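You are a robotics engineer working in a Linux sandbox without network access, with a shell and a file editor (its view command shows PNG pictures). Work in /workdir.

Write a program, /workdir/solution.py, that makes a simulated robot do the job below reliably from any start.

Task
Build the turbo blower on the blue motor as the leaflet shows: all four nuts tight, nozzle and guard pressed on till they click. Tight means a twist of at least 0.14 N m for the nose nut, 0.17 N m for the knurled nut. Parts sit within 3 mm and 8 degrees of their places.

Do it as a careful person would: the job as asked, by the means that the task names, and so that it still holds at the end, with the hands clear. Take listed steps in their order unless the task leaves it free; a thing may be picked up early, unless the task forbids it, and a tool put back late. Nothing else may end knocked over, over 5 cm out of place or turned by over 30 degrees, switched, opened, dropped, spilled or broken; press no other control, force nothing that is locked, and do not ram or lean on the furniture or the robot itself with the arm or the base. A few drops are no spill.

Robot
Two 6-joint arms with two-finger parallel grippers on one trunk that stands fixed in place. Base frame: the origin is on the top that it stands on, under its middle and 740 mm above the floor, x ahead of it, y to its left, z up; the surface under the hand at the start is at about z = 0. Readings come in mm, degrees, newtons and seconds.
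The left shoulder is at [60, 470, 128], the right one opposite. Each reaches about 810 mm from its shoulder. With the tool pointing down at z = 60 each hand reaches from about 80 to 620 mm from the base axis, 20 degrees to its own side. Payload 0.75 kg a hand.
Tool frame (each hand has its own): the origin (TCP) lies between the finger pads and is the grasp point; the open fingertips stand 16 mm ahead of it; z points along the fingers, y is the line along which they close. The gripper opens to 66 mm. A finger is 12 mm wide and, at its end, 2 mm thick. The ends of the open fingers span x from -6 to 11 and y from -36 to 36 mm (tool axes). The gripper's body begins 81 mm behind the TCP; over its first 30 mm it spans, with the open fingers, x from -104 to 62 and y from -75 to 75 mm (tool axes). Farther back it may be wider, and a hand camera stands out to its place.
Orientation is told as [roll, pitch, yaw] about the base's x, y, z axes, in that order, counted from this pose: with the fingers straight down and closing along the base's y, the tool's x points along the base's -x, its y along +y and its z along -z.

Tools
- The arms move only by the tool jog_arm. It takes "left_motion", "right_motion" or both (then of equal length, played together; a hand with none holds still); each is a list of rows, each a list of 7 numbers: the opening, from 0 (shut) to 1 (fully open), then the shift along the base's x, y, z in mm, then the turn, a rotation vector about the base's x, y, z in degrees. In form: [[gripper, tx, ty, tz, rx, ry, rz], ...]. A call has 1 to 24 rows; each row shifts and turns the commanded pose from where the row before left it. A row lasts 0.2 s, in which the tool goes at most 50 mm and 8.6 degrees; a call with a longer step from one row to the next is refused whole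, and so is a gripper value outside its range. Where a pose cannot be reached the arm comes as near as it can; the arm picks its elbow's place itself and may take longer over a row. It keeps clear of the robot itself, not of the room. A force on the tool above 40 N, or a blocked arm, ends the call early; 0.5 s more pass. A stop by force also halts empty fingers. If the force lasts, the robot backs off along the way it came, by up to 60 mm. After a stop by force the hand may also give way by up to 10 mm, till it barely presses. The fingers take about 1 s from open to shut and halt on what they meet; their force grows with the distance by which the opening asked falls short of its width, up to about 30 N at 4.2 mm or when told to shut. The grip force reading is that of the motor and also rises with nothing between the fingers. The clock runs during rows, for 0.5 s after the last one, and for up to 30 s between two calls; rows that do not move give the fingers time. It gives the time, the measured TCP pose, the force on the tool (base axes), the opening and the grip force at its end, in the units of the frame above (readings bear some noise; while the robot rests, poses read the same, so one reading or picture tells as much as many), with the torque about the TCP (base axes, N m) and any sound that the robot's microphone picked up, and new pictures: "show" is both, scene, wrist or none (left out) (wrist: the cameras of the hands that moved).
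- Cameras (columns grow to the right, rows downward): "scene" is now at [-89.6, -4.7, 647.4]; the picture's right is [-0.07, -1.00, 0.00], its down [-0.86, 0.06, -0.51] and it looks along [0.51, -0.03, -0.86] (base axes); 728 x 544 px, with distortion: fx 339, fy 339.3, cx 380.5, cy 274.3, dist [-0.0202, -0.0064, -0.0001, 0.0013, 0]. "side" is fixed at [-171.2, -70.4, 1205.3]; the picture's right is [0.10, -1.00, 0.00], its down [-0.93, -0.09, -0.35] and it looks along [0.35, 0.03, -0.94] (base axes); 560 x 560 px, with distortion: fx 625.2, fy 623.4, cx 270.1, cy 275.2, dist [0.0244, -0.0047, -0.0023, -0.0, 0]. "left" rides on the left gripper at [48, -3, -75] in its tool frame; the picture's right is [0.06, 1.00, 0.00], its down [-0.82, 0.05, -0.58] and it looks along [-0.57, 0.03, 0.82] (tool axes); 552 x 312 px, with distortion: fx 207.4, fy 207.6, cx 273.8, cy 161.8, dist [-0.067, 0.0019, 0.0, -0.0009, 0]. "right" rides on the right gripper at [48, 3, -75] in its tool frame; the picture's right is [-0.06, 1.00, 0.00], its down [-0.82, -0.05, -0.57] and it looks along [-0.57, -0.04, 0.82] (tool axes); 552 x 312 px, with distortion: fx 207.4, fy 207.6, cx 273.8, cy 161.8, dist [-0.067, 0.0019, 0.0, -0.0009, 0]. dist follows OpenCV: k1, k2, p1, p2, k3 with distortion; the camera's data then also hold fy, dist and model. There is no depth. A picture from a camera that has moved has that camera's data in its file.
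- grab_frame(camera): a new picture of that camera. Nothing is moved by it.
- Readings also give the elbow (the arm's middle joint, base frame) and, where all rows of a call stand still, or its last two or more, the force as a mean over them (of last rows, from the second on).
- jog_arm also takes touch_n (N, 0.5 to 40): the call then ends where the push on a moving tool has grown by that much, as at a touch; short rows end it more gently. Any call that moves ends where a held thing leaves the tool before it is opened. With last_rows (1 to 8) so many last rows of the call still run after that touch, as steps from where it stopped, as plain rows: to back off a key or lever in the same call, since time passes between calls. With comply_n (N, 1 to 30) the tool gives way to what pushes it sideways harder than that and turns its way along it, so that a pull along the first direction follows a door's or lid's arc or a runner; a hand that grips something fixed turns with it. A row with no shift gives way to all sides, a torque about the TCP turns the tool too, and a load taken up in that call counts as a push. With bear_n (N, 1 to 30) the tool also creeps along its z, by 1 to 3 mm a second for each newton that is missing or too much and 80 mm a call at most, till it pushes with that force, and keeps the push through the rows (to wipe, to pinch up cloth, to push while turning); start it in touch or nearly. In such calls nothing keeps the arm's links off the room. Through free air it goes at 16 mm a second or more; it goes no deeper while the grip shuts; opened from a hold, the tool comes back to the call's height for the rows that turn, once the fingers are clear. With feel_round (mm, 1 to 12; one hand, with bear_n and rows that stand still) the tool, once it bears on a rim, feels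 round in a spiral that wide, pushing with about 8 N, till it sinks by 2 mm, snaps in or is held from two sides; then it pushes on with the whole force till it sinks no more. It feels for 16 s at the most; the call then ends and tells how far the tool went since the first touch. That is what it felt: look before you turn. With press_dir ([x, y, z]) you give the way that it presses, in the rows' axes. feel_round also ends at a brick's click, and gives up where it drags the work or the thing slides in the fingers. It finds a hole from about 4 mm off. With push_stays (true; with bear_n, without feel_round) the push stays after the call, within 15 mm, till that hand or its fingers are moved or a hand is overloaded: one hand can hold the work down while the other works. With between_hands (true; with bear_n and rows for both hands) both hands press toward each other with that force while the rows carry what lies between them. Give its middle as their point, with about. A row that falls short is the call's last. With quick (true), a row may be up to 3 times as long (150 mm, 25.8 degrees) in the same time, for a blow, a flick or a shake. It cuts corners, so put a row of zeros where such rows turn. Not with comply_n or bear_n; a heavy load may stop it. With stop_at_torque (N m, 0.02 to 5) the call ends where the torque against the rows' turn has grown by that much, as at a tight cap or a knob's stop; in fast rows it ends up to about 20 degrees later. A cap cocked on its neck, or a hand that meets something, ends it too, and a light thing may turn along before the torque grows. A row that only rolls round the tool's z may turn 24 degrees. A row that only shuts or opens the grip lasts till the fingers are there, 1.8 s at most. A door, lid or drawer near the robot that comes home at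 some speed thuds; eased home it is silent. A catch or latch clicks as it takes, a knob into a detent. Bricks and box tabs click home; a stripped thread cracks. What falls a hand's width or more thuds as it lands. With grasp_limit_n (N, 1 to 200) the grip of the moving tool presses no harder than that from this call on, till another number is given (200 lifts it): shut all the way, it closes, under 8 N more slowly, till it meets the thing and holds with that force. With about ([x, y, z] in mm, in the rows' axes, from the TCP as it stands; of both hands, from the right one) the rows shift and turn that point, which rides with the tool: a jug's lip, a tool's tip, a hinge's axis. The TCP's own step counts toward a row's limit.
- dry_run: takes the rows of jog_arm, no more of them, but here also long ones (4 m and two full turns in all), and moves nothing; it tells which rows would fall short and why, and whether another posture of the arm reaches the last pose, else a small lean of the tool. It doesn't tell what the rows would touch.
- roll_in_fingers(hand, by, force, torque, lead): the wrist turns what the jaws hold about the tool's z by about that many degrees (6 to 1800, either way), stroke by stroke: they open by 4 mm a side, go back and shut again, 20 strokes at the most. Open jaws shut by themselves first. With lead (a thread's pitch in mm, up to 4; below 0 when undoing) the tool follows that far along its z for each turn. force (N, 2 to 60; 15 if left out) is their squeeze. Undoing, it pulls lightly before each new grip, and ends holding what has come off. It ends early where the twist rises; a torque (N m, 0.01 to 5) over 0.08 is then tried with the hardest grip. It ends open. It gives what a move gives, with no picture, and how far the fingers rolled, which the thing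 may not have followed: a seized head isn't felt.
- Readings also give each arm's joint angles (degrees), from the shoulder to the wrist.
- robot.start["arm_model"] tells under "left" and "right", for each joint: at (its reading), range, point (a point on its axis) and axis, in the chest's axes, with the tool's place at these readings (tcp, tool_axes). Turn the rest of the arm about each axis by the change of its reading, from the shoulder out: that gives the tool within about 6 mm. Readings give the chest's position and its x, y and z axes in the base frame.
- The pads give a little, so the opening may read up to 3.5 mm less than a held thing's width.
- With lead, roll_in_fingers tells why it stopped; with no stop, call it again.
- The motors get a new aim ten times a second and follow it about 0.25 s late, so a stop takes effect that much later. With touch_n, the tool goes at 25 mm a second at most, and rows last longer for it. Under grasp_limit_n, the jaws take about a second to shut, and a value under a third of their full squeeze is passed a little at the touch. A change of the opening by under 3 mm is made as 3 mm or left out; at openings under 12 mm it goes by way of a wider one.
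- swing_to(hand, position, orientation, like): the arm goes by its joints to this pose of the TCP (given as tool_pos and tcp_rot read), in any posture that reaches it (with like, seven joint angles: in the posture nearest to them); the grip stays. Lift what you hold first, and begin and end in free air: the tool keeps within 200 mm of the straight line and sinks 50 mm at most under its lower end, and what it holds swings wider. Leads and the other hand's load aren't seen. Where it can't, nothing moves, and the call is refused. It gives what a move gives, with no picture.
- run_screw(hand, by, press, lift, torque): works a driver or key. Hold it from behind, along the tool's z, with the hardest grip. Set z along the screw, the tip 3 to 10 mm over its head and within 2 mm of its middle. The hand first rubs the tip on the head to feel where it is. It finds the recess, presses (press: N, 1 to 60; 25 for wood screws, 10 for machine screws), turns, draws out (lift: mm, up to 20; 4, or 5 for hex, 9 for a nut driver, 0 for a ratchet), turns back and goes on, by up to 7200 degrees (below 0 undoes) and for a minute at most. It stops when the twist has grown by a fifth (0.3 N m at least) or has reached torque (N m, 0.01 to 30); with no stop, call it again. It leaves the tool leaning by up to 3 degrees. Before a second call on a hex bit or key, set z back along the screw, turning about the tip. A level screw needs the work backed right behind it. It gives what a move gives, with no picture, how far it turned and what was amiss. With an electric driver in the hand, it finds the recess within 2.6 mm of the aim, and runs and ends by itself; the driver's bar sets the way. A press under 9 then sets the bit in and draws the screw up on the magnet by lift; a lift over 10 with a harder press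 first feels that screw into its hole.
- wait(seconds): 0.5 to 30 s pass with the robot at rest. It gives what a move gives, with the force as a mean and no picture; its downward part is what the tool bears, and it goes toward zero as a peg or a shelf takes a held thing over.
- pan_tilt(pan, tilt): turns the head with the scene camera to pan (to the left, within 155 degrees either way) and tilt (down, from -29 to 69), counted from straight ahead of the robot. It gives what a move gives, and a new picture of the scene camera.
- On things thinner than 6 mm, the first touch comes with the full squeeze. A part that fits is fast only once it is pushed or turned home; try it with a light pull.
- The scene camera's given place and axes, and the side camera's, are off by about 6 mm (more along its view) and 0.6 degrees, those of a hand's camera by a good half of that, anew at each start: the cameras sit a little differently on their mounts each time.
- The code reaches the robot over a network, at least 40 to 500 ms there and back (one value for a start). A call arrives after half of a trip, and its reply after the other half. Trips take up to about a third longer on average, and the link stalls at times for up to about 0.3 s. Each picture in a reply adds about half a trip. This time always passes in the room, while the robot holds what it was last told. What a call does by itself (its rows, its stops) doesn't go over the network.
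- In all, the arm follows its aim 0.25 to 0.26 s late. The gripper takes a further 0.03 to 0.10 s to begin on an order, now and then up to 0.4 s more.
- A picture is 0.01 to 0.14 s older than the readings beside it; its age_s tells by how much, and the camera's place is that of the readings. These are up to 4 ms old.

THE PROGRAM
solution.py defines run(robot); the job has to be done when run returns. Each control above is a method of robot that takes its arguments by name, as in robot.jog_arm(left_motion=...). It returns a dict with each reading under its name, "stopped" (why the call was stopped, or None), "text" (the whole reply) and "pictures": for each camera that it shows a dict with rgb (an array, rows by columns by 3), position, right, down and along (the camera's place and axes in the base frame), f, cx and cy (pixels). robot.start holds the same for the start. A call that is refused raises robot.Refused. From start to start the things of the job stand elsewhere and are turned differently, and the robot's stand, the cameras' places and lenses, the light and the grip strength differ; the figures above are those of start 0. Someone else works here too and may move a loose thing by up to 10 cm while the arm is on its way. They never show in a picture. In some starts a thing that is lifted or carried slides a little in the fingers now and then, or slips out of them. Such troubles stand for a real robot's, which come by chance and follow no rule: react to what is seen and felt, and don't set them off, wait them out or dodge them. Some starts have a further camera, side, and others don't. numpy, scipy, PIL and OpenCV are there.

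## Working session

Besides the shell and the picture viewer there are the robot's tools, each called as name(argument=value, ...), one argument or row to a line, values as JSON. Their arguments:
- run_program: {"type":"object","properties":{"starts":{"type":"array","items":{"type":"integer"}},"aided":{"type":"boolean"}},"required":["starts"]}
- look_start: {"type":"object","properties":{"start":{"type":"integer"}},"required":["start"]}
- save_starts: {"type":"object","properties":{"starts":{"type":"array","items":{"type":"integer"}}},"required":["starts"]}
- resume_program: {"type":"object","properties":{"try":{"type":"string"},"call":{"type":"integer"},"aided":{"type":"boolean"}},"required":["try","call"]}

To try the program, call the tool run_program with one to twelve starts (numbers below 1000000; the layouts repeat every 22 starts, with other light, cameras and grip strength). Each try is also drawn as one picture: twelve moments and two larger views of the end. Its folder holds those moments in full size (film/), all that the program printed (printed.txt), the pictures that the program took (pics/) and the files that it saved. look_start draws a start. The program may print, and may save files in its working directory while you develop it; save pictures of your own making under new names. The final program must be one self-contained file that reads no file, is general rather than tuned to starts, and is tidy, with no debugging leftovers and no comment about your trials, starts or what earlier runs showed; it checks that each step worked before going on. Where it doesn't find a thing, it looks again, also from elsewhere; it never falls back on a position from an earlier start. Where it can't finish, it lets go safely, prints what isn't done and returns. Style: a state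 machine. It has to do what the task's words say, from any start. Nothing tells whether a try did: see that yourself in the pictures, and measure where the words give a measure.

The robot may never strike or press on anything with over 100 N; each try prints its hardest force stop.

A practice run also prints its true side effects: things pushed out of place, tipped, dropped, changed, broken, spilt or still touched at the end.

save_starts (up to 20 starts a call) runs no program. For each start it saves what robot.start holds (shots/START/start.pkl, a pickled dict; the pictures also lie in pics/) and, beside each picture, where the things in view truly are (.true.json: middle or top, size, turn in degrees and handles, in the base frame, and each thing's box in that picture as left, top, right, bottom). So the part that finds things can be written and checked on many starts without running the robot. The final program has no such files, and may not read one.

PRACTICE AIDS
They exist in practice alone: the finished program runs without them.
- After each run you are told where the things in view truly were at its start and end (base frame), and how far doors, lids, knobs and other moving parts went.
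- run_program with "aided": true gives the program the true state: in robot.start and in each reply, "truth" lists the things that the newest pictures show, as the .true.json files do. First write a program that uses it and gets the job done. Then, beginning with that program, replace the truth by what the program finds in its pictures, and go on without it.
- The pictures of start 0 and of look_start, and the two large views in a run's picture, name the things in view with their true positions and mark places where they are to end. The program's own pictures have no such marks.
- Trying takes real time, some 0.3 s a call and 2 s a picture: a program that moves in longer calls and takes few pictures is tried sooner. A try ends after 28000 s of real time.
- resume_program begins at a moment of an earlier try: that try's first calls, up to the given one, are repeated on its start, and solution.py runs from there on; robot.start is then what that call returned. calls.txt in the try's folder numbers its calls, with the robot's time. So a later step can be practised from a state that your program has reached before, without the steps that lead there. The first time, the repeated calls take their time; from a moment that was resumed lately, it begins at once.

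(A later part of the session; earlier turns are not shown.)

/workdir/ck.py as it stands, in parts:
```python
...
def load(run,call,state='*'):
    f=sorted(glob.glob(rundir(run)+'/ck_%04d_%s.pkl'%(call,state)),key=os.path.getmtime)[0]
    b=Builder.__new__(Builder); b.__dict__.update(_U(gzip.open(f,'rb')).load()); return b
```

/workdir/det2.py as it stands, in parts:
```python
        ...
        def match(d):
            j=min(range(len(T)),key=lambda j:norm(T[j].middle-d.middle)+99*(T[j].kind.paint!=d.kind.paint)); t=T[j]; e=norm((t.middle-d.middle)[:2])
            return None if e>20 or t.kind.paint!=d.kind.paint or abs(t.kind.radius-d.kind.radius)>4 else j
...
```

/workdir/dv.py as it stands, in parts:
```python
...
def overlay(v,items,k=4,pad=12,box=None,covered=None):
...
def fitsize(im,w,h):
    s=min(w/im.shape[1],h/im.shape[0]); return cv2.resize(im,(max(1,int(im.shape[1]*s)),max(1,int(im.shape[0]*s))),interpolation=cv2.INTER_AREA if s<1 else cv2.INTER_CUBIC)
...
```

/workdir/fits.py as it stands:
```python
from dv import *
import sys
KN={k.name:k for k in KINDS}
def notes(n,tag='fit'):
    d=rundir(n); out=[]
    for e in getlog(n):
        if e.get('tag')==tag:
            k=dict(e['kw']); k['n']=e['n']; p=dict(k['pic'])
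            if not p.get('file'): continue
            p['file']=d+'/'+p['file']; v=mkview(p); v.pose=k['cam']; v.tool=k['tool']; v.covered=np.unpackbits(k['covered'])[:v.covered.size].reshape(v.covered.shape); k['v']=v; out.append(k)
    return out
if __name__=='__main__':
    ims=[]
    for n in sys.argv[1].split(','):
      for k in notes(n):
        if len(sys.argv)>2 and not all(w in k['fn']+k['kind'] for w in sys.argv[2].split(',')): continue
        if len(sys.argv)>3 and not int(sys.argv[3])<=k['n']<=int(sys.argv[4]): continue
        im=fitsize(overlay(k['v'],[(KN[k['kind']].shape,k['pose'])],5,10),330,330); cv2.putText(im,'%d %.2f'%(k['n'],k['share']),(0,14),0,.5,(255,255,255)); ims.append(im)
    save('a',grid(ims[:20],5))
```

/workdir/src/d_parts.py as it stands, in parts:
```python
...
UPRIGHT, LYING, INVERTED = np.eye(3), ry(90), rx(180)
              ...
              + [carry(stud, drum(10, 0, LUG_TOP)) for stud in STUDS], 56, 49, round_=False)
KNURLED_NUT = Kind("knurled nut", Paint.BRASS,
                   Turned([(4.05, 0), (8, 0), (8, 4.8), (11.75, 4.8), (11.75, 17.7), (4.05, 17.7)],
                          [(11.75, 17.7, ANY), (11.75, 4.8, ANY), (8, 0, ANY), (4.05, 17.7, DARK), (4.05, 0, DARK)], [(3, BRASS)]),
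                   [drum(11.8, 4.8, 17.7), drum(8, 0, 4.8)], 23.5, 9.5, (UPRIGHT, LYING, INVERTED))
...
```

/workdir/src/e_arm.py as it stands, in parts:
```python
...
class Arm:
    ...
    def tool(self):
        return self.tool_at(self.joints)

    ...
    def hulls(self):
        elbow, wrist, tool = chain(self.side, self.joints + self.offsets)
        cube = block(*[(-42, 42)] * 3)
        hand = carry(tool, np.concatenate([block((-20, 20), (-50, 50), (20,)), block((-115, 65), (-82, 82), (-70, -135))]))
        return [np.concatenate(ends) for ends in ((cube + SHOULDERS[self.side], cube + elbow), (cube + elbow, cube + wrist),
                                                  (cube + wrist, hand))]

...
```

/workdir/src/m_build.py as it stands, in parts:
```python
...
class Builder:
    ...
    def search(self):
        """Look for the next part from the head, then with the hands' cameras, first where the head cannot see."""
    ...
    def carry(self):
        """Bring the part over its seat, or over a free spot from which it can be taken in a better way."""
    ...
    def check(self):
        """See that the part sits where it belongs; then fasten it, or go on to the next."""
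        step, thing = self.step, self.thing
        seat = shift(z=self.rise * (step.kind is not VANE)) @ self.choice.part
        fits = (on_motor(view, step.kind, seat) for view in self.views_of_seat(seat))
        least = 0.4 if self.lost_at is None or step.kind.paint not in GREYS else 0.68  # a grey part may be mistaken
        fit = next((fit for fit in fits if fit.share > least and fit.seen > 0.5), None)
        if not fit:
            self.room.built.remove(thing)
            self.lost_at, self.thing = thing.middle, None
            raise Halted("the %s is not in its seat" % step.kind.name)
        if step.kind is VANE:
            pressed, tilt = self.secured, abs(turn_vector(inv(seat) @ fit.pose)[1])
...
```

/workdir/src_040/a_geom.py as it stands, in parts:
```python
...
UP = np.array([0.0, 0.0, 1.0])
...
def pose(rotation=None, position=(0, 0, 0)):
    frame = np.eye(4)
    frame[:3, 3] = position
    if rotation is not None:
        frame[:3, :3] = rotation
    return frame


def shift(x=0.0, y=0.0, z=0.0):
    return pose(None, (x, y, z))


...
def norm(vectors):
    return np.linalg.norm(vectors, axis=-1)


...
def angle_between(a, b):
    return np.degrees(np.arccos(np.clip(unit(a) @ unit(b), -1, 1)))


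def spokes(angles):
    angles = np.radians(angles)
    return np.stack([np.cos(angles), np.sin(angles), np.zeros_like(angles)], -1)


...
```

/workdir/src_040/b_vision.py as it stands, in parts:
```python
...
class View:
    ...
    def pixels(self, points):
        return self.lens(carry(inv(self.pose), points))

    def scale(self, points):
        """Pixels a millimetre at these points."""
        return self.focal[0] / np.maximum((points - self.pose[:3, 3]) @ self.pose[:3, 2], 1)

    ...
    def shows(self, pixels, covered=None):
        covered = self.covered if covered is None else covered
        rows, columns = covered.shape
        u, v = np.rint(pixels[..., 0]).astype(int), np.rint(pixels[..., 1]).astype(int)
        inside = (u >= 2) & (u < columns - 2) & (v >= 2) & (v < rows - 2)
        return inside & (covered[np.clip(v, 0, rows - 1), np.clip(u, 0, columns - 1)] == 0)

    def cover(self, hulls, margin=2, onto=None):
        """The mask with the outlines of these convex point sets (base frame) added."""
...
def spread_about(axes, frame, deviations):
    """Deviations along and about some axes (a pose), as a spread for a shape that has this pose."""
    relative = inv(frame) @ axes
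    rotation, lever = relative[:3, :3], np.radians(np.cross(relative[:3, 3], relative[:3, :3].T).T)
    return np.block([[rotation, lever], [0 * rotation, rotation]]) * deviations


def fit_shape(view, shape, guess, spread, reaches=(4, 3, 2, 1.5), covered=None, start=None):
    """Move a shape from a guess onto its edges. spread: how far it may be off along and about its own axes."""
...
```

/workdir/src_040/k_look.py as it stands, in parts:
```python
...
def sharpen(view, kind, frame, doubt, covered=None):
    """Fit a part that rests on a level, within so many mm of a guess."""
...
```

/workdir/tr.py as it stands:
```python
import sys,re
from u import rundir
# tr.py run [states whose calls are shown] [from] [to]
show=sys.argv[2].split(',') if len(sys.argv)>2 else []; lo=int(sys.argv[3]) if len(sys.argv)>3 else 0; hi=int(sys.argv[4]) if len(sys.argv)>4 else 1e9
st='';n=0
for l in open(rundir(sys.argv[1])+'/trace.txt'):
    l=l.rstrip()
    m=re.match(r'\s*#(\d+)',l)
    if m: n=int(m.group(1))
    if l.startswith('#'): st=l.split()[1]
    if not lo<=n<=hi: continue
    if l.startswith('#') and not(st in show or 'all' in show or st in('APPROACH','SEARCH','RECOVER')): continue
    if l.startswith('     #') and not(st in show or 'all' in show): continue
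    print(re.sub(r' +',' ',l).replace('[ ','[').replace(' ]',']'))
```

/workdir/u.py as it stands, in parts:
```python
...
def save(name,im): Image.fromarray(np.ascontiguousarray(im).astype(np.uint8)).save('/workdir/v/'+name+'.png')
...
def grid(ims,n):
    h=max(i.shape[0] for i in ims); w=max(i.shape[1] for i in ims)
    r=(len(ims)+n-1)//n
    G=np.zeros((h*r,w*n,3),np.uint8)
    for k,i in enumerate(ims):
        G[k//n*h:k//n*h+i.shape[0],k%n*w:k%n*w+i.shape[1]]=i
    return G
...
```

View /workdir/v/a.png

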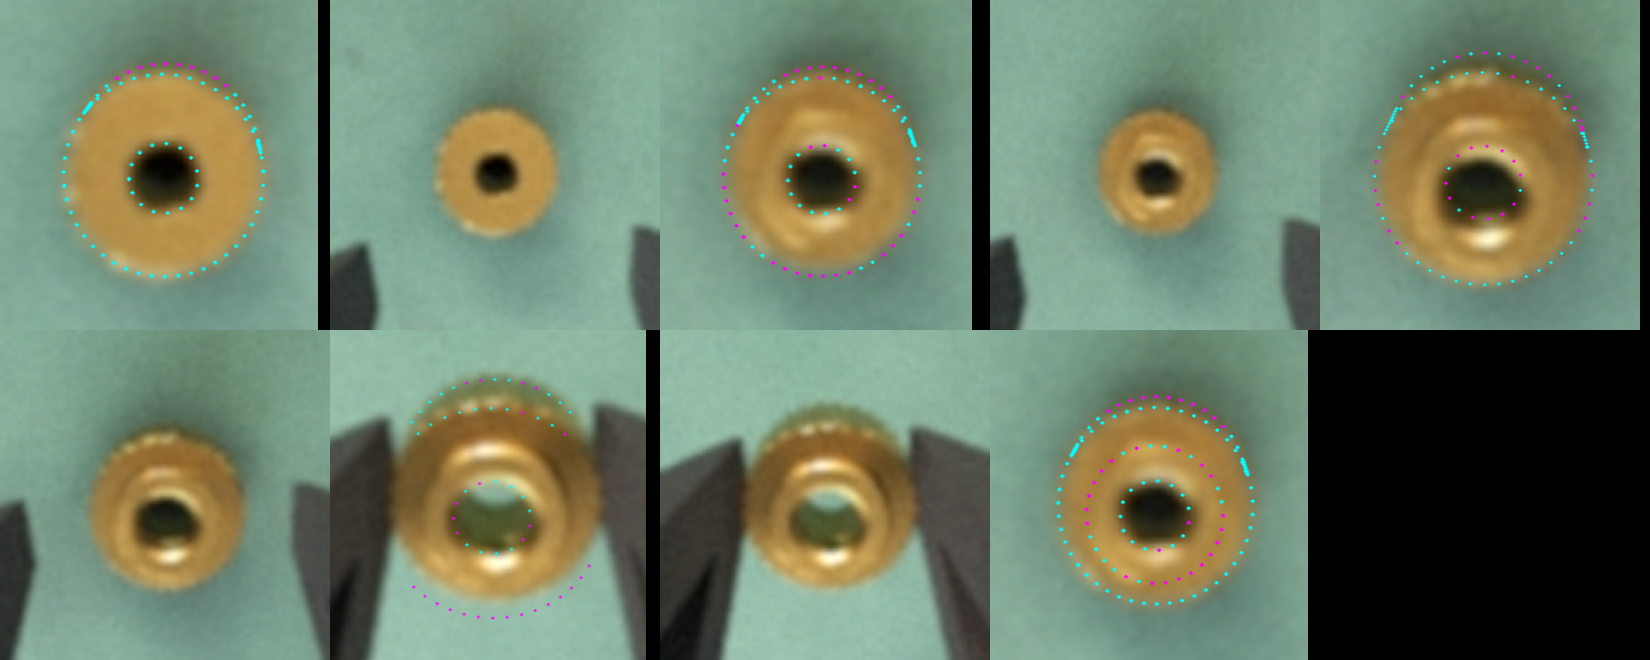

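```bash
cd /workdir && ls runs | tr '\n' ' ' | cut -c1-2500; cat > t2.py <<'E'
from fits import *
import glob,os
def rough(v,frame):
    top=carry(frame,KNURLED_NUT.middle); top[2]+=8.85
    pts=top+(spokes(np.arange(0,360,10.))[None]*np.array([5.6,6.8,8,9.2,10])[:,None,None]).reshape(-1,3)
    px=v.pixels(pts); ok=v.shows(px)
    g=cv2.remap(v.colour[...,1],px[None].astype(np.float32),None,cv2.INTER_LINEAR)[0][ok]
    l=np.log(g+0.03); return np.ptp(np.percentile(l,(10,90))),np.median(np.abs(l-np.median(l))),v.scale(top),angle_between(v.pose[:3,3]-top,UP)
for d in sorted(glob.glob('runs/039_*')+glob.glob('runs/040_*')+glob.glob('runs/044_*')):
    n=d.split('/')[1].replace('_start','_').lstrip('0')
    try: ks=notes(n)
    except Exception as e: print(n,e); continue
    out=[]
    for k in ks:
        if k['kind']=='knurled nut' and k['fn']=='examine' and abs(k['pose'][2,2])>.9:
            mid=carry(k['pose'],KNURLED_NUT.middle); T=[x for x in k['truth'] if 'knurl' in x['name'] and norm(np.array(x['centre'])-mid)<15]
            r=rough(k['v'],k['pose']); out.append('%s%.2f/%.2f(%.1f,%.0f)'%('?' if not T else 'INV' if T[0]['tilt']>150 else '' if T[0]['tilt']<20 else 'L',*r))
    print(n,*out)
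E
python t2.py
```

```text
003_start1 004_start0 005_start0 006_start0 007_start1 007_start2 008_start0 008_start2 008_start4 008_start9 009_start0 009_start4 010_start0 010_start4 011_start0 012_start0 013_start0 014_start0 015_start0 016_start0 017_start0 018_start0 019_start0 020_start0 021_start0 022_start0 023_start1 023_start10 023_start13 023_start17 023_start18 023_start2 023_start20 023_start5 023_start7 023_start8 024_start0 024_start3 025_start0 025_start1 025_start2 025_start3 025_start4 025_start5 025_start6 025_start7 026_start5 027_start5 028_start0 028_start1 028_start10 028_start11 028_start17 028_start2 028_start4 028_start5 028_start6 028_start7 028_start8 028_start9 029_start2 030_start2 031_start2 032_start2 033_start0 033_start1 033_start10 033_start11 033_start12 033_start2 033_start4 033_start5 033_start6 033_start7 033_start8 033_start9 034_start2 035_start2 036_start0 036_start1 036_start10 036_start11 036_start12 036_start3 036_start4 036_start5 036_start6 036_start7 036_start8 036_start9 037_start1 038_start1 039_start5 040_start13 040_start14 040_start15 040_start16 040_start17 040_start18 040_start19 040_start2 040_start20 040_start21 040_start6 040_start8 041_start21 042_start18 042_start21 043_start18 044_start21 044_start22 044_start23 044_start25 044_start26 044_start27 044_start29 044_start31 044_start32 044_start33 044_start34 044_start40 
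39_5 INV0.49/0.06(1.5,29) INV0.32/0.05(1.6,24) 0.19/0.04(1.5,14)
40_13 0.32/0.10(1.5,18) 0.05/0.01(1.5,8) 0.22/0.06(1.5,2) 0.17/0.06(1.4,27)
40_14 0.09/0.03(1.5,19) 0.14/0.04(1.5,19) 0.12/0.03(1.5,21) 0.35/0.07(1.5,7) 0.14/0.05(1.4,20)
40_15 0.06/0.01(1.5,19) 0.10/0.03(1.5,19) 0.09/0.03(1.5,8)
40_16 0.14/0.03(1.5,19) 0.18/0.06(1.4,19) 0.04/0.00(1.5,14) 0.45/0.16(1.5,8)
40_17 0.19/0.06(1.5,21) 0.13/0.04(1.5,20) 0.08/0.02(1.5,13)
40_18
40_19 0.03/0.01(1.4,20) 0.01/0.00(1.6,18) 0.07/0.02(1.5,19) 0.09/0.02(1.4,20)
40_2 0.25/0.08(1.5,18) 0.06/0.02(1.5,30) 0.18/0.06(1.5,13) 0.26/0.10(1.5,19)
40_20 0.30/0.11(1.4,20) 0.20/0.05(1.5,18) 0.06/0.01(1.5,18) 0.23/0.07(1.4,19)
40_21
40_6 0.09/0.02(1.5,20) 0.09/0.02(1.5,21) 0.08/0.02(1.5,21)
40_8 0.09/0.03(1.5,18) 0.16/0.03(1.5,17) 0.46/0.15(1.5,8)
44_21 0.13/0.05(1.4,20) 0.31/0.09(1.6,9) ?0.02/0.01(1.3,26) 0.10/0.03(1.4,20) 0.19/0.04(1.6,19)
44_22 0.14/0.06(1.5,19) 0.06/0.02(1.5,18) 0.24/0.07(1.5,3) 0.21/0.06(1.5,8)
44_23
44_25 0.08/0.02(1.4,25) 0.10/0.03(1.4,19) 0.14/0.04(1.5,18) 0.08/0.02(1.4,20) 0.13/0.04(1.5,19)
44_26 0.15/0.05(1.5,18) 0.28/0.07(1.5,8) 0.08/0.02(1.5,18) 0.18/0.04(1.5,16)
44_27 0.18/0.05(1.5,19) 0.07/0.01(1.5,40) 0.16/0.05(1.5,9) 0.05/0.00(1.5,13) 0.17/0.05(1.4,13)
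44_29 0.12/0.03(1.4,20) 0.11/0.04(1.4,21) 0.17/0.04(1.4,12) 0.09/0.03(1.4,15)
44_31 0.08/0.03(1.6,19) 0.02/0.00(1.5,20) 0.43/0.12(1.5,18) 0.06/0.02(1.5,49) 0.39/0.14(1.5,18)
44_32 0.09/0.03(1.4,20) 0.17/0.05(1.4,20) 0.07/0.02(1.4,20)
44_33
44_34 0.13/0.03(1.4,20) 0.05/0.01(1.4,10) INV0.24/0.05(1.4,10)
44_40 0.17/0.06(1.5,19) 0.07/0.02(1.5,20) 0.10/0.01(1.5,19) 0.14/0.03(1.5,10) 0.27/0.08(1.5,20)
```

```bash
cd /workdir && cat > t2.py <<'E'
from fits import *
import glob,os,pickle
if not os.path.exists('nuts.pkl'):
  S=[]
  for d in sorted(glob.glob('runs/036_*')+glob.glob('runs/039_*')+glob.glob('runs/040_*')+glob.glob('runs/044_*')):
    n=d.split('/')[1].replace('_start','_').lstrip('0')
    for k in notes(n):
        if k['kind']=='knurled nut' and abs(k['pose'][2,2])>.9:
            mid=carry(k['pose'],KNURLED_NUT.middle); T=[x for x in k['truth'] if 'knurl' in x['name'] and norm(np.array(x['centre'])-mid)<15]
            if T and (T[0]['tilt']>150 or T[0]['tilt']<20): S.append((n,k['n'],k['fn'],T[0]['tilt']>150,k['v'],k['pose']))
  pickle.dump(S,open('nuts.pkl','wb'))
S=pickle.load(open('nuts.pkl','rb'))
def rough(v,frame,radii=(5.6,6.5,7.4,8.3,9.2,10)):
    top=carry(frame,KNURLED_NUT.middle); top[2]+=8.85
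    loc=(spokes(np.arange(0,360,10.))[None]*np.array(radii)[:,None,None]).reshape(-1,3)
    px=v.pixels(top+loc); ok=v.shows(px)
    g=cv2.remap(v.colour[...,1],px[None].astype(np.float32),None,cv2.INTER_LINEAR)[0][ok]
    l=np.log(g+0.03); x,y=loc[ok,:2].T; A=np.stack([x*0+1,x,y,x*x,x*y,y*y],1); r=l-A@np.linalg.lstsq(A,l,rcond=None)[0]
    return np.percentile(np.abs(r),80),r.std()
for fn in('examine','sharpen','in_hand','on_motor'):
    up=np.array([rough(s[4],s[5]) for s in S if s[2]==fn and not s[3]])*100; print(fn,len(up),np.percentile(up,(50,90,98,100),axis=0).T.round(1).tolist(),[(s[0],s[1],*(100*np.array(rough(s[4],s[5]))).round(1).tolist()) for s in S if s[2]==fn and s[3]])
E
python t2.py
```

```text
examine 120 [[1.8, 2.9, 6.5, 7.4], [1.5, 2.7, 5.0, 5.6]] [('36_5', 856, 29.3, 27.2), ('39_5', 856, 16.9, 14.4), ('39_5', 858, 13.7, 11.5), ('44_34', 576, 8.0, 6.6)]
sharpen 113 [[2.5, 5.1, 7.1, 9.9], [2.0, 3.9, 5.6, 7.9]] [('36_5', 857, 51.7, 43.7), ('39_5', 859, 12.5, 13.0), ('44_34', 577, 9.2, 11.8)]
in_hand 314 [[4.6, 8.5, 11.3, 18.5], [3.8, 6.9, 8.5, 14.9]] [('36_5', 840, 33.1, 26.6), ('36_5', 841, 28.4, 22.9), ('36_5', 845, 36.2, 27.0), ('36_5', 867, 55.3, 42.0), ('36_5', 868, 57.5, 45.5), ('36_5', 882, 35.6, 27.9), ('36_5', 883, 31.8, 24.7), ('36_5', 885, 36.8, 28.1), ('39_5', 864, 10.4, 11.7), ('44_34', 581, 18.4, 15.3), ('44_34', 582, 17.7, 15.5), ('44_34', 584, 19.4, 16.7)]
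on_motor 83 [[2.6, 4.9, 6.1, 7.4], [2.1, 4.0, 5.1, 5.5]] [('36_5', 998, 23.5, 24.3), ('36_5', 1117, 31.5, 26.8), ('36_5', 1195, 21.5, 19.3), ('36_5', 1312, 32.2, 27.4), ('44_34', 619, 20.1, 21.3), ('44_34', 798, 11.6, 9.5), ('44_34', 952, 11.2, 10.3), ('44_34', 1104, 10.5, 9.5), ('44_34', 1237, 11.2, 9.6), ('44_34', 1302, 15.3, 14.5)]
```

```bash
cd /workdir && cat > t3.py <<'E'
from fits import *
import pickle
S=pickle.load(open('nuts.pkl','rb'))
K=KNURLED_NUT; FL=pose(INVERTED,K.height*UP)
R={}
seen=set()
for n,c,fn,inv_,v,P in S:
    if fn=='on_motor': continue
    if fn=='in_hand':
        if carry(P,K.middle)[2]>90 and not inv_: continue
    up=P if P[2,2]>0 else P@FL
    if fn=='in_hand': f=lambda p:fit_shape(v,K.shape,p,spread_about(v.tool@shift(3,0,14),p,np.array([1,.5,1.,.7,.7,2])),(5,4,3,2,1.5,1.5),v.covered&~v.cover([carry(p,K.hulls[0])],3,onto=0*v.covered)).share
    else: f=lambda p:sharpen(v,K,p,2,v.covered).share
    d=f(up@FL)-f(up)
    R.setdefault((fn,bool(inv_)),[]).append((round(d,2),n,c))
for k,x in sorted(R.items()):
    x.sort(); print(k,len(x),x if k[1] else (np.percentile([a[0] for a in x],(0,50,90)),x[-4:]))
E
python t3.py
```

```text
('examine', False) 120 (array([-0.52, -0.31, -0.25]), [(np.float64(-0.2), '40_8', 578), (np.float64(-0.18), '44_21', 464), (np.float64(-0.18), '44_26', 507), (np.float64(-0.14), '40_13', 498)])
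('examine', True) 4 [(np.float64(-0.06), '36_5', 856), (np.float64(-0.04), '39_5', 858), (np.float64(0.02), '44_34', 576), (np.float64(0.08), '39_5', 856)]
('in_hand', False) 141 (array([-0.54, -0.22, -0.17]), [(np.float64(-0.12), '36_5', 824), (np.float64(-0.11), '40_15', 612), (np.float64(-0.1), '36_11', 603), (np.float64(-0.07), '36_12', 436)])
('in_hand', True) 12 [(np.float64(-0.09), '36_5', 841), (np.float64(-0.09), '36_5', 882), (np.float64(-0.08), '36_5', 845), (np.float64(-0.04), '36_5', 840), (np.float64(-0.04), '36_5', 885), (np.float64(-0.03), '36_5', 883), (np.float64(0.03), '36_5', 868), (np.float64(0.04), '36_5', 867), (np.float64(0.07), '44_34', 581), (np.float64(0.08), '39_5', 864), (np.float64(0.14), '44_34', 582), (np.float64(0.14), '44_34', 584)]
('sharpen', False) 113 (array([-0.63, -0.35, -0.29]), [(np.float64(-0.25), '36_5', 820), (np.float64(-0.23), '36_12', 578), (np.float64(-0.23), '40_16', 589), (np.float64(-0.22), '36_5', 638)])
('sharpen', True) 3 [(np.float64(-0.09), '44_34', 577), (np.float64(-0.06), '36_5', 857), (np.float64(0.05), '39_5', 859)]
```

```bash
cd /workdir && cat > t4.py <<'E'
import re,glob
for f in sorted(glob.glob('runs/03[69]_*/trace.txt')+glob.glob('runs/04*/trace.txt')):
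    st=''; call=0
    for l in open(f):
        m=re.match(r'#(\d+) (\w+)',l)
        if m: st=m[2]
        m=re.match(r'\s+#(\d+) ',l)
        if m: call=m[1]
        m=re.search(r'in_hand (.*?) share ([\d.]+) n (\d+) seen ([\d.]+) (\[.*?\]) near ([\d.]+) far ([\d.]+) \[.*?\] at (\[.*?\]) ?(TRUE.*)?',l)
        if m and float(m[6])<.45 and float(m[7])>float(m[6])+.2:
            print(f[5:].split('/')[0],call,st,m[1][-7:],m[6],m[7],re.sub(r'\s+',' ',m[5]),re.sub(r'\s+',' ',m[8]),re.sub(r'\s+',' ',re.sub(r'z\[.*?\]','',m[9] or ''))[5:])
E
python t4.py | cut -c1-170; python tr.py 44_33 all 44 62 | cut -c1-200
```

```text
036_start0 458 CARRY  casing 0.32 0.83 [-0. 2.9 -6.6 3.6 -0.1 -0.1] [318.5 -46.8 184. ] c[315. -57. 185.] yaw -90 tilt 3
036_start1 56 INSERT bearing 0.33 0.56 [-4.4 -0.5 -1.5 -2.7 12.6 -5.6] [323.1 -47.1 65.7] c[320. -50. 69.] yaw 120 tilt 0
036_start11 249 GRASP er vane 0.39 0.68 [ 1.2 -1.7 -1.2 -5.9 1.5 1. ] [390.8 169. 62.6] c[392. 172. 65.] yaw -41 tilt 12
036_start4 81 INSERT  collar 0.43 0.72 [-1.4 -1. 3.1 -5. 10.1 -0.4] [322.3 -0. 83.4] c[321. -1. 84.] yaw 67 tilt 11
036_start4 304 GRASP ose nut 0.42 0.74 [ 1.4 1. -0.7 10.5 5.4 -3.6] [227.1 122.5 49.4] c[226. 122. 52.] yaw -47 tilt 91
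036_start4 304 GRASP ose nut 0.42 0.74 [ 1.4 1. -0.7 10.5 5.4 -3.6] [227.1 122.5 49.4] c[226. 122. 52.] yaw -47 tilt 91
036_start4 417 INSERT  casing 0.26 0.67 [-0.9 -2.6 2.8 0.5 1.1 -2.4] [322.7 1.7 117.8] c[317. -8. 119.] yaw -90 tilt 0
036_start5 473 CARRY mpeller 0.24 0.45 [-4.6 -1.6 3.3 -2.3 6.9 -1.4] [327.5 1.5 187.5] c[322. 1. 186.] yaw -13 tilt 0
036_start5 882 GRASP led nut 0.42 0.72 [-1.5 -1.1 -5.7 -0.2 0.9 0.2] [144.3 -1.5 52.2] c[139. 0. 59.] yaw -29 tilt 179
036_start6 152 CARRY er vane 0.29 0.78 [ 8.8 -0.7 -5.3 -1.5 -22. -0.6] [285.4 -41.7 100.1] c[283. -40. 102.] yaw 122 tilt 29
040_start14 48 INSERT bearing 0.39 0.61 [ 0.8 4.4 -2.2 9.7 -0.6 2.2] [321.2 55.3 60.9] c[320. 50. 64.] yaw -56 tilt 1
040_start14 308 GRASP ose nut 0.41 0.67 [ 0.1 -1.4 -2.2 -10. 3.2 6.4] [186.5 37.1 49.2] c[186. 35. 51.] yaw 48 tilt 91
040_start14 308 GRASP ose nut 0.41 0.67 [ 0.1 -1.4 -2.2 -10. 3.2 6.4] [186.5 37.1 49.2] c[186. 35. 51.] yaw 48 tilt 91
040_start17 52 INSERT bearing 0.43 0.66 [ 1.1 -3.5 -3.8 -8. -1.9 -0.5] [263.6 -51.9 64.4] c[270. -50. 69.] yaw -24 tilt 1
040_start17 309 UNSEAT er vane 0.39 0.81 [-5.3 -0. -1.4 -0.8 1.1 1.6] [266. -96.9 99.5] c[272. -94. 102.] yaw -30 tilt 0
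040_start17 309 UNSEAT er vane 0.36 0.74 [-4.2 -0. 7. -0.9 10. 2.3] [270.4 -99.3 107.8] c[272. -94. 102.] yaw -30 tilt 0
040_start17 309 UNSEAT er vane 0.39 0.81 [-5.3 -0. -1.4 -0.8 1.1 1.6] [266. -96.9 99.5] c[272. -94. 102.] yaw -30 tilt 0
040_start20 296 INSERT  sleeve 0.43 0.68 [ 0.8 0.3 -2.6 0.6 4.9 -0. ] [320.9 51.3 134. ] c[320. 50. 138.] yaw -19 tilt 2
040_start6 123 SLOT er vane 0.36 0.76 [ 6.5 0.7 -1.6 0.1 -1.6 -1.5] [317.1 -80.9 101. ] c[316. -81. 104.] yaw 71 tilt 1
040_start6 123 SLOT er vane 0.25 0.70 [ 8. 0.5 1.7 -0.8 -13.6 -2.9] [316.2 -83.7 104.1] c[316. -81. 104.] yaw 71 tilt 1
040_start6 123 SLOT er vane 0.36 0.76 [ 6.5 0.7 -1.6 0.1 -1.6 -1.5] [317.1 -80.9 101. ] c[316. -81. 104.] yaw 71 tilt 1
040_start8 163 SLOT er vane 0.40 0.68 [-2.8 -0.2 -0.7 -0. -0.9 -0.1] [276.1 -49.7 101.7] c[277. -43. 104.] yaw -132 tilt 0
040_start8 163 SLOT er vane 0.38 0.68 [-5.3 -0.3 -1.3 -1.7 7. -0.3] [275.5 -50.6 100.9] c[277. -43. 104.] yaw -132 tilt 0
044_start22 133 SLOT er vane 0.40 0.81 [ 5.6 -0.4 2.6 0.3 -6.3 2.7] [274.3 -43.9 108.6] c[274. -46. 108.] yaw -130 tilt 0
044_start22 133 SLOT er vane 0.40 0.81 [ 5.6 -0.4 2.6 0.3 -6.3 2.7] [274.3 -43.9 108.6] c[274. -46. 108.] yaw -130 tilt 0
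044_start22 163 SLOT er vane 0.28 0.62 [ 3.1 0.2 5.2 -0.6 -4.5 -0.3] [272.6 -45.4 99.3] c[271. -49. 96.] yaw -134 tilt 0
044_start22 163 SLOT er vane 0.21 0.54 [ 3.4 0.1 3.4 -0.5 7.4 -0.2] [272. -45.9 97.5] c[271. -49. 96.] yaw -134 tilt 0
044_start22 163 SLOT er vane 0.20 0.57 [ 4.8 0.1 4.2 -0.5 8.4 -0. ] [272.3 -45.6 98.2] c[271. -49. 96.] yaw -134 tilt 0
044_start22 163 SLOT er vane 0.30 0.68 [ 3.8 0.2 -1. -0.1 0.2 -0.8] [270.1 -48.1 93.1] c[271. -49. 96.] yaw -134 tilt 0
044_start22 163 SLOT er vane 0.30 0.68 [ 3.8 0.2 -1. -0.1 0.2 -0.8] [270.1 -48.1 93.1] c[271. -49. 96.] yaw -134 tilt 0
044_start22 177 SLOT er vane 0.33 0.57 [ 4.3 0.2 0.9 -0.9 -3.8 -4.8] [275. -45.1 95. ] c[275. -47. 96.] yaw -137 tilt 0
044_start22 190 SLOT er vane 0.30 0.66 [ 4.4 0.1 -0.9 0.5 -0.2 -0.2] [272.1 -44.7 95.3] c[273. -45. 98.] yaw -133 tilt 0
044_start23 88 INSERT  collar 0.43 0.65 [-4.5 -2.7 3.2 -4.8 8.1 -0.3] [322.5 -48.5 80.7] c[321. -50. 84.] yaw -160 tilt 11
044_start25 264 SLOT er vane 0.43 0.70 [ 4.3 0.7 -4.7 -0.9 -12.8 -5.3] [327.4 8.1 100.1] c[325. 4. 107.] yaw -36 tilt 0
044_start25 264 SLOT er vane 0.43 0.70 [ 4.3 0.7 -4.7 -0.9 -12.8 -5.3] [327.4 8.1 100.1] c[325. 4. 107.] yaw -36 tilt 0
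044_start26 254 GRASP er vane 0.13 0.51 [ -7. 4. -1.6 4. 8.1 -16.9] [457.2 -29.2 61. ] c[450. -27. 64.] yaw 177 tilt 12
044_start26 317 GRASP ose nut 0.44 0.87 [ 3.2 0.2 -0.6 9.2 0. -4.8] [228.5 121.4 48.2] c[227. 121. 52.] yaw -52 tilt 89
044_start26 317 GRASP ose nut 0.44 0.87 [ 3.2 0.2 -0.6 9.2 0. -4.8] [228.5 121.4 48.2] c[227. 121. 52.] yaw -52 tilt 89
044_start29 242 SLOT er vane 0.33 0.77 [ 6.9 0.3 0.4 -0.1 -5.8 -0.8] [276.2 99.9 103.9] c[273. 102. 105.] yaw -134 tilt 0
044_start29 242 SLOT er vane 0.33 0.77 [ 6.9 0.3 0.4 -0.1 -5.8 -0.8] [276.2 99.9 103.9] c[273. 102. 105.] yaw -134 tilt 0
044_start31 326 GRASP ose nut 0.41 0.88 [ 3.1 0.6 -1.3 8.8 0.1 -4.7] [216.6 148.8 51.5] c[219. 147. 54.] yaw 147 tilt 90
044_start31 326 GRASP ose nut 0.41 0.88 [ 3.1 0.6 -1.3 8.8 0.1 -4.7] [216.6 148.8 51.5] c[219. 147. 54.] yaw 147 tilt 90
044_start33 51 INSERT bearing 0.31 0.53 [ 4. 2.2 15.2 2.9 -12.6 2.8] [319.7 49.6 79. ] c[320. 50. 71.] yaw 117 tilt 2
044_start33 52 INSERT bearing 0.14 0.52 [-5.9 -0.2 4.2 0.5 4.2 -0.7] [318.5 49.6 81.6] c[320. 50. 70.] yaw 120 tilt 3
044_start34 114 SLOT er vane 0.34 0.77 [ 4.2 -0.2 -0.9 0.3 -0.6 1.1] [292.1 38.2 104.2] c[296. 37. 107.] yaw 177 tilt 0
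044_start34 287 CARRY er vane 0.42 0.78 [ 1. 0.4 -3.6 -0.6 -7.7 0.3] [134. 16.1 31.1] c[136. 17. 34.] yaw 44 tilt 7
044_start40 125 SLOT er vane 0.25 0.76 [-5.3 -1.2 3.4 -1.7 10. 5.5] [369.6 64.8 104.4] c[364. 62. 103.] yaw 78 tilt 2
 #44 l rows 3 w 25.2 gf 12 F [16. -24. 7.] rel [1.2 0.2 110.5 0.3 0.1 0.1]
 #45 l rows 2 w 25.2 gf 13 F [17. -24. 7.] rel [-0.7 0.8 109.3 0.3 0.2 0.1]
 #46 l rows 2 w 25.2 gf 12 F [-4. 7. -10.] rel [-1. -1. 115.6 -0.2 0.1 -0.1]
 #47 l rows 2 w 25.2 gf 12 F [14. -23. 8.] rel [-0.3 -0.1 110.1 -0.1 0.1 -0.1]
 #48 l rows 9 w 25.2 gf 13 F [10. -14. 2.] rel [0.7 0.1 94.6 0.1 0.2 0.1]
 in_hand foil bearing share 0.68 n 82 seen 1.00 [-0. -0.1 0. -0.3 -0.1 -0.2] near 0.68 far 0.71 [-0.1 -0.2 0.2 -0.4 -0.1 -0.2] at [318.7 47.7 153.5] TRUE c[321. 50. 155.] z[144. 166.] yaw 116 tilt 2
 #49 l rows 10 w 25.2 gf 13 F [2. -4. 5.] rel [0.9 1.6 42.3 -0.2 -0.1 0.]
 #50 l rows 2 w 25.2 gf 13 F [3. -4. 5.] rel [-0.5 -0.4 39.8 -0.2 -0.2 -0.1]
 #51 l rows 10 w 25.2 gf 13 F [7. -8. 15.] rel [0.2 -0.1 5.3 -0.3 -0.2 -0.2]
 in_hand foil bearing share 0.53 n 54 seen 0.89 [4. 2.2 15.2 2.9 -12.6 2.8] near 0.31 far 0.53 [4. 2.2 15.2 2.9 -12.6 2.8] at [319.7 49.6 79.] TRUE c[320. 50. 71.] z[59. 82.] yaw 117 tilt 2
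 #52 l rows 3 w 25.2 gf 13 F [20. -27. 8.] rel [9.4 2.4 20.1 -0.7 -14.6 5.] {'bear_n': 4, 'feel_round': 3, 'press_dir': [0, 0, -1]} [4.8, 1.1, -0.2]
 in_hand foil bearing share 0.52 n 50 seen 0.83 [-5.9 -0.2 4.2 0.5 4.2 -0.7] near 0.14 far 0.52 [-5.9 -0.2 4.2 0.5 4.2 -0.7] at [318.5 49.6 81.6] TRUE c[320. 50. 70.] z[59. 82.] yaw 120 tilt 3
!! the foil bearing does not go in
#52 RECOVER foil bearing left 18 cpu 26
 #54 l rows 3 w 25.2 gf 12 F [4. -6. 0.] rel [2.7 1.7 22.7 -0.2 -10.4 4.5]
#54 CARRY foil bearing left 18 cpu 26
!! there is no place for the foil bearing
#54 RECOVER foil bearing left 18 cpu 27
 #56 l rows 3 w 25.2 gf 13 F [3. -5. -1.] rel [2.7 1.7 22.7 -0.2 -10.4 4.5]
#56 CARRY foil bearing left 18 cpu 27
!! there is no place for the foil bearing
#56 RECOVER foil bearing left 18 cpu 27
 #58 l rows 3 w 25.2 gf 13 F [3. -4. 0.] rel [2.7 1.7 22.7 -0.2 -10.5 4.5]
#58 CARRY foil bearing left 18 cpu 27
!! there is no place for the foil bearing
#58 RECOVER foil bearing left 18 cpu 27
 #60 l rows 3 w 25.2 gf 13 F [4. -6. -1.] rel [2.6 1.6 22.8 -0.1 -10.7 4.5]
#60 CARRY foil bearing left 18 cpu 27
!! there is no place for the foil bearing
#60 RECOVER foil bearing left 18 cpu 27
 #62 l rows 3 w 25.2 gf 13 F [11. -14. 0.] rel [2.6 1.6 22.8 -0.1 -10.7 4.5]
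#62 CARRY foil bearing left 18 cpu 27
!! there is no place for the foil bearing
#62 RECOVER foil bearing left 18 cpu 27
```

```bash
cd /workdir && grep -n "class Seated" -A14 src/c_shapes.py; cat > t1.py <<'E'
from fits import *
ims=[]
for n,c in(('44_33',51),('44_33',52),('40_17',52),('40_14',48),('44_23',88)):
  for k in notes(n):
    if k['n']==c:
        v=k['v']; K=KN[k['kind']]
        ims.append(fitsize(overlay(v,[(K.shape,k['ref'])],5,25),330,330))
        ims.append(fitsize(overlay(v,[(K.shape,k['pose'])],5,25),330,330))
save('a',grid(ims,4))
E
python t1.py; python tr.py 44_23 all 80 100 | cut -c1-210
```

```text
86:class Seated:
87-    """A shape on the grey motor: its own greyness does not tell, its bore is filled, and it shows only above a height."""
88-
89-    def __init__(self, shape, lowest):
90-        self.shape, self.lowest = shape, lowest
91-
92-    def edges(self, eye):
93-        edges = self.shape.edges(eye)
94-        edges = edges[(edges.points[:, 2] >= self.lowest) & (norm(edges.points[:, :2]) > 6.5)]
95-        return Edges(edges.points, edges.along, edges.out, np.where(edges.cue == GREY, ANY, edges.cue))
96-
97-
98-class Group:
99-    """Several shapes at their poses; the turned ones hide the others."""
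100-
 #80 l rows 20 w 20.8 gf 33 F [-10. 27. -11.] rel [-1.8 -0.8 98.5 -0.2 0.3 -0.]
 in_hand thrust collar share 0.73 n 83 seen 0.80 [-0.1 -0.2 -0.8 -0.1 0.5 -0.1] near 0.73 far 0.72 [-0.2 -0.2 -1.2 -0.4 1. -0.2] at [320.3 -47.3 175.5] TRUE c[318. -49. 176.] z[168. 184.] yaw -161 tilt 1
#80 INSERT thrust collar left 17 cpu 26
 #81 l rows 3 w 20.8 gf 33 F [13. -29. 7.] rel [-1.5 -1.6 89.4 -0.2 0.3 -0.1]
 #82 l rows 2 w 20.8 gf 33 F [11. -29. 7.] rel [-0.3 -1.1 89.2 -0.1 -0.3 -0.2]
 #83 l rows 2 w 20.8 gf 33 F [6. -17. 1.] rel [-0.2 -0.1 89.4 -0.1 -0.3 -0.1]
 #84 l rows 9 w 20.8 gf 34 F [11. -28. 6.] rel [0.5 1.4 73.2 -0. -0.4 -0.2]
 in_hand thrust collar share 0.77 n 82 seen 0.78 [-0.1 0.1 -0.3 -0.3 0.2 0.2] near 0.77 far 0.79 [-0.2 0.1 -0.5 -0.5 0.4 0.2] at [323.5 -47.7 150.8] TRUE c[321. -50. 152.] z[143. 160.] yaw -161 tilt 2
 #85 l rows 10 w 20.8 gf 33 F [1. -5. 6.] rel [-0.6 1.2 21.9 -0.4 -0.7 0.1]
 #86 l rows 2 w 20.8 gf 33 F [-4. 13. -1.] rel [-0.7 0.3 18.7 -0.5 -0.4 0.3]
 #87 l rows 7 w 20.9 gf 33 F [3. -9. 19.] rel [2.4 1.3 5.6 -0. -1.3 0.1]
 in_hand thrust collar share 0.47 n 53 seen 0.79 [-0.7 -0.3 -0.3 0.3 0.1 -0.4] near 0.47 far 0.66 [-2.3 -1.5 -2.7 -4.7 7.5 0.1] at [323.5 -49.1 83.1] TRUE c[321. -50. 85.] z[73. 97.] yaw -161 tilt 11
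 #88 l rows 3 w 20.9 gf 33 F [1. -5. 2.] rel [4.4 2.7 0.3 0.6 -2. -1.1] {'bear_n': 4, 'feel_round': 3, 'press_dir': [0, 0, -1]} stopped in row 3 (left hand): it sank and bears again, or is held from two sides [
 in_hand thrust collar share 0.65 n 64 seen 0.72 [-4.5 -2.7 3.2 -4.8 8.1 -0.3] near 0.43 far 0.65 [-4.5 -2.7 3.2 -4.8 8.1 -0.3] at [322.5 -48.5 80.7] TRUE c[321. -50. 84.] z[72. 96.] yaw -160 tilt 11
!! the thrust collar does not go in
#88 RECOVER thrust collar left 17 cpu 26
 #90 l rows 3 w 20.9 gf 33 F [5. -12. 3.] rel [-0.2 -0.2 4.3 -4.2 6.1 -1.3]
 #91 l rows 21 w 20.9 gf 33 F [-9. 23. -9.] rel [-0.6 -0.9 99.4 -4.2 6.2 -1.3]
#91 CARRY thrust collar left 17 cpu 26
 #94 l rows 49 w 20.9 gf 33 F [13. -21. 4.] rel [-0.2 -0.1 97.8 0.3 0.1 -0.]
 in_hand thrust collar share 0.61 n 61 seen 0.73 [0.2 0.1 0.6 -0. 0.5 -0.2] near 0.61 far 0.77 [-0.1 -0. 1.7 -1.4 2.8 -0.2] at [321.8 -47.9 176.2] TRUE c[319. -50. 178.] z[170. 187.] yaw 142 tilt 2
#94 INSERT thrust collar left 17 cpu 27
 #95 l rows 3 w 20.9 gf 33 F [13. -22. 5.] rel [0.6 -0.9 91.4 0.1 0. -0.3]
 #96 l rows 2 w 20.9 gf 33 F [9. -16. 2.] rel [-0.4 -0.1 91.7 0.1 0. -0.3]
 #97 l rows 9 w 20.9 gf 32 F [2. -5. 6.] rel [-1.2 1.3 76.6 0.2 0. -0.2]
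 in_hand thrust collar share 0.71 n 72 seen 0.74 [-0. 0.3 0.3 0.2 1.2 -0.8] near 0.71 far 0.68 [-0.3 -0. 1.2 -1. 2.4 -0.4] at [323.9 -47.6 154.7] TRUE c[321. -49. 157.] z[148. 165.] yaw 142 tilt 1
 #98 l rows 10 w 20.9 gf 33 F [2. -4. 7.] rel [-2.3 2.1 23.5 0.7 1.3 -0.6]
 #99 l rows 2 w 20.9 gf 33 F [-2. 5. 2.] rel [1. -0.4 21.4 0.4 1.3 -0.8]
 #100 l rows 2 w 20.9 gf 33 F [-4. 8. 2.] rel [1. -0.4 21.1 0.4 1.3 -0.8]
```

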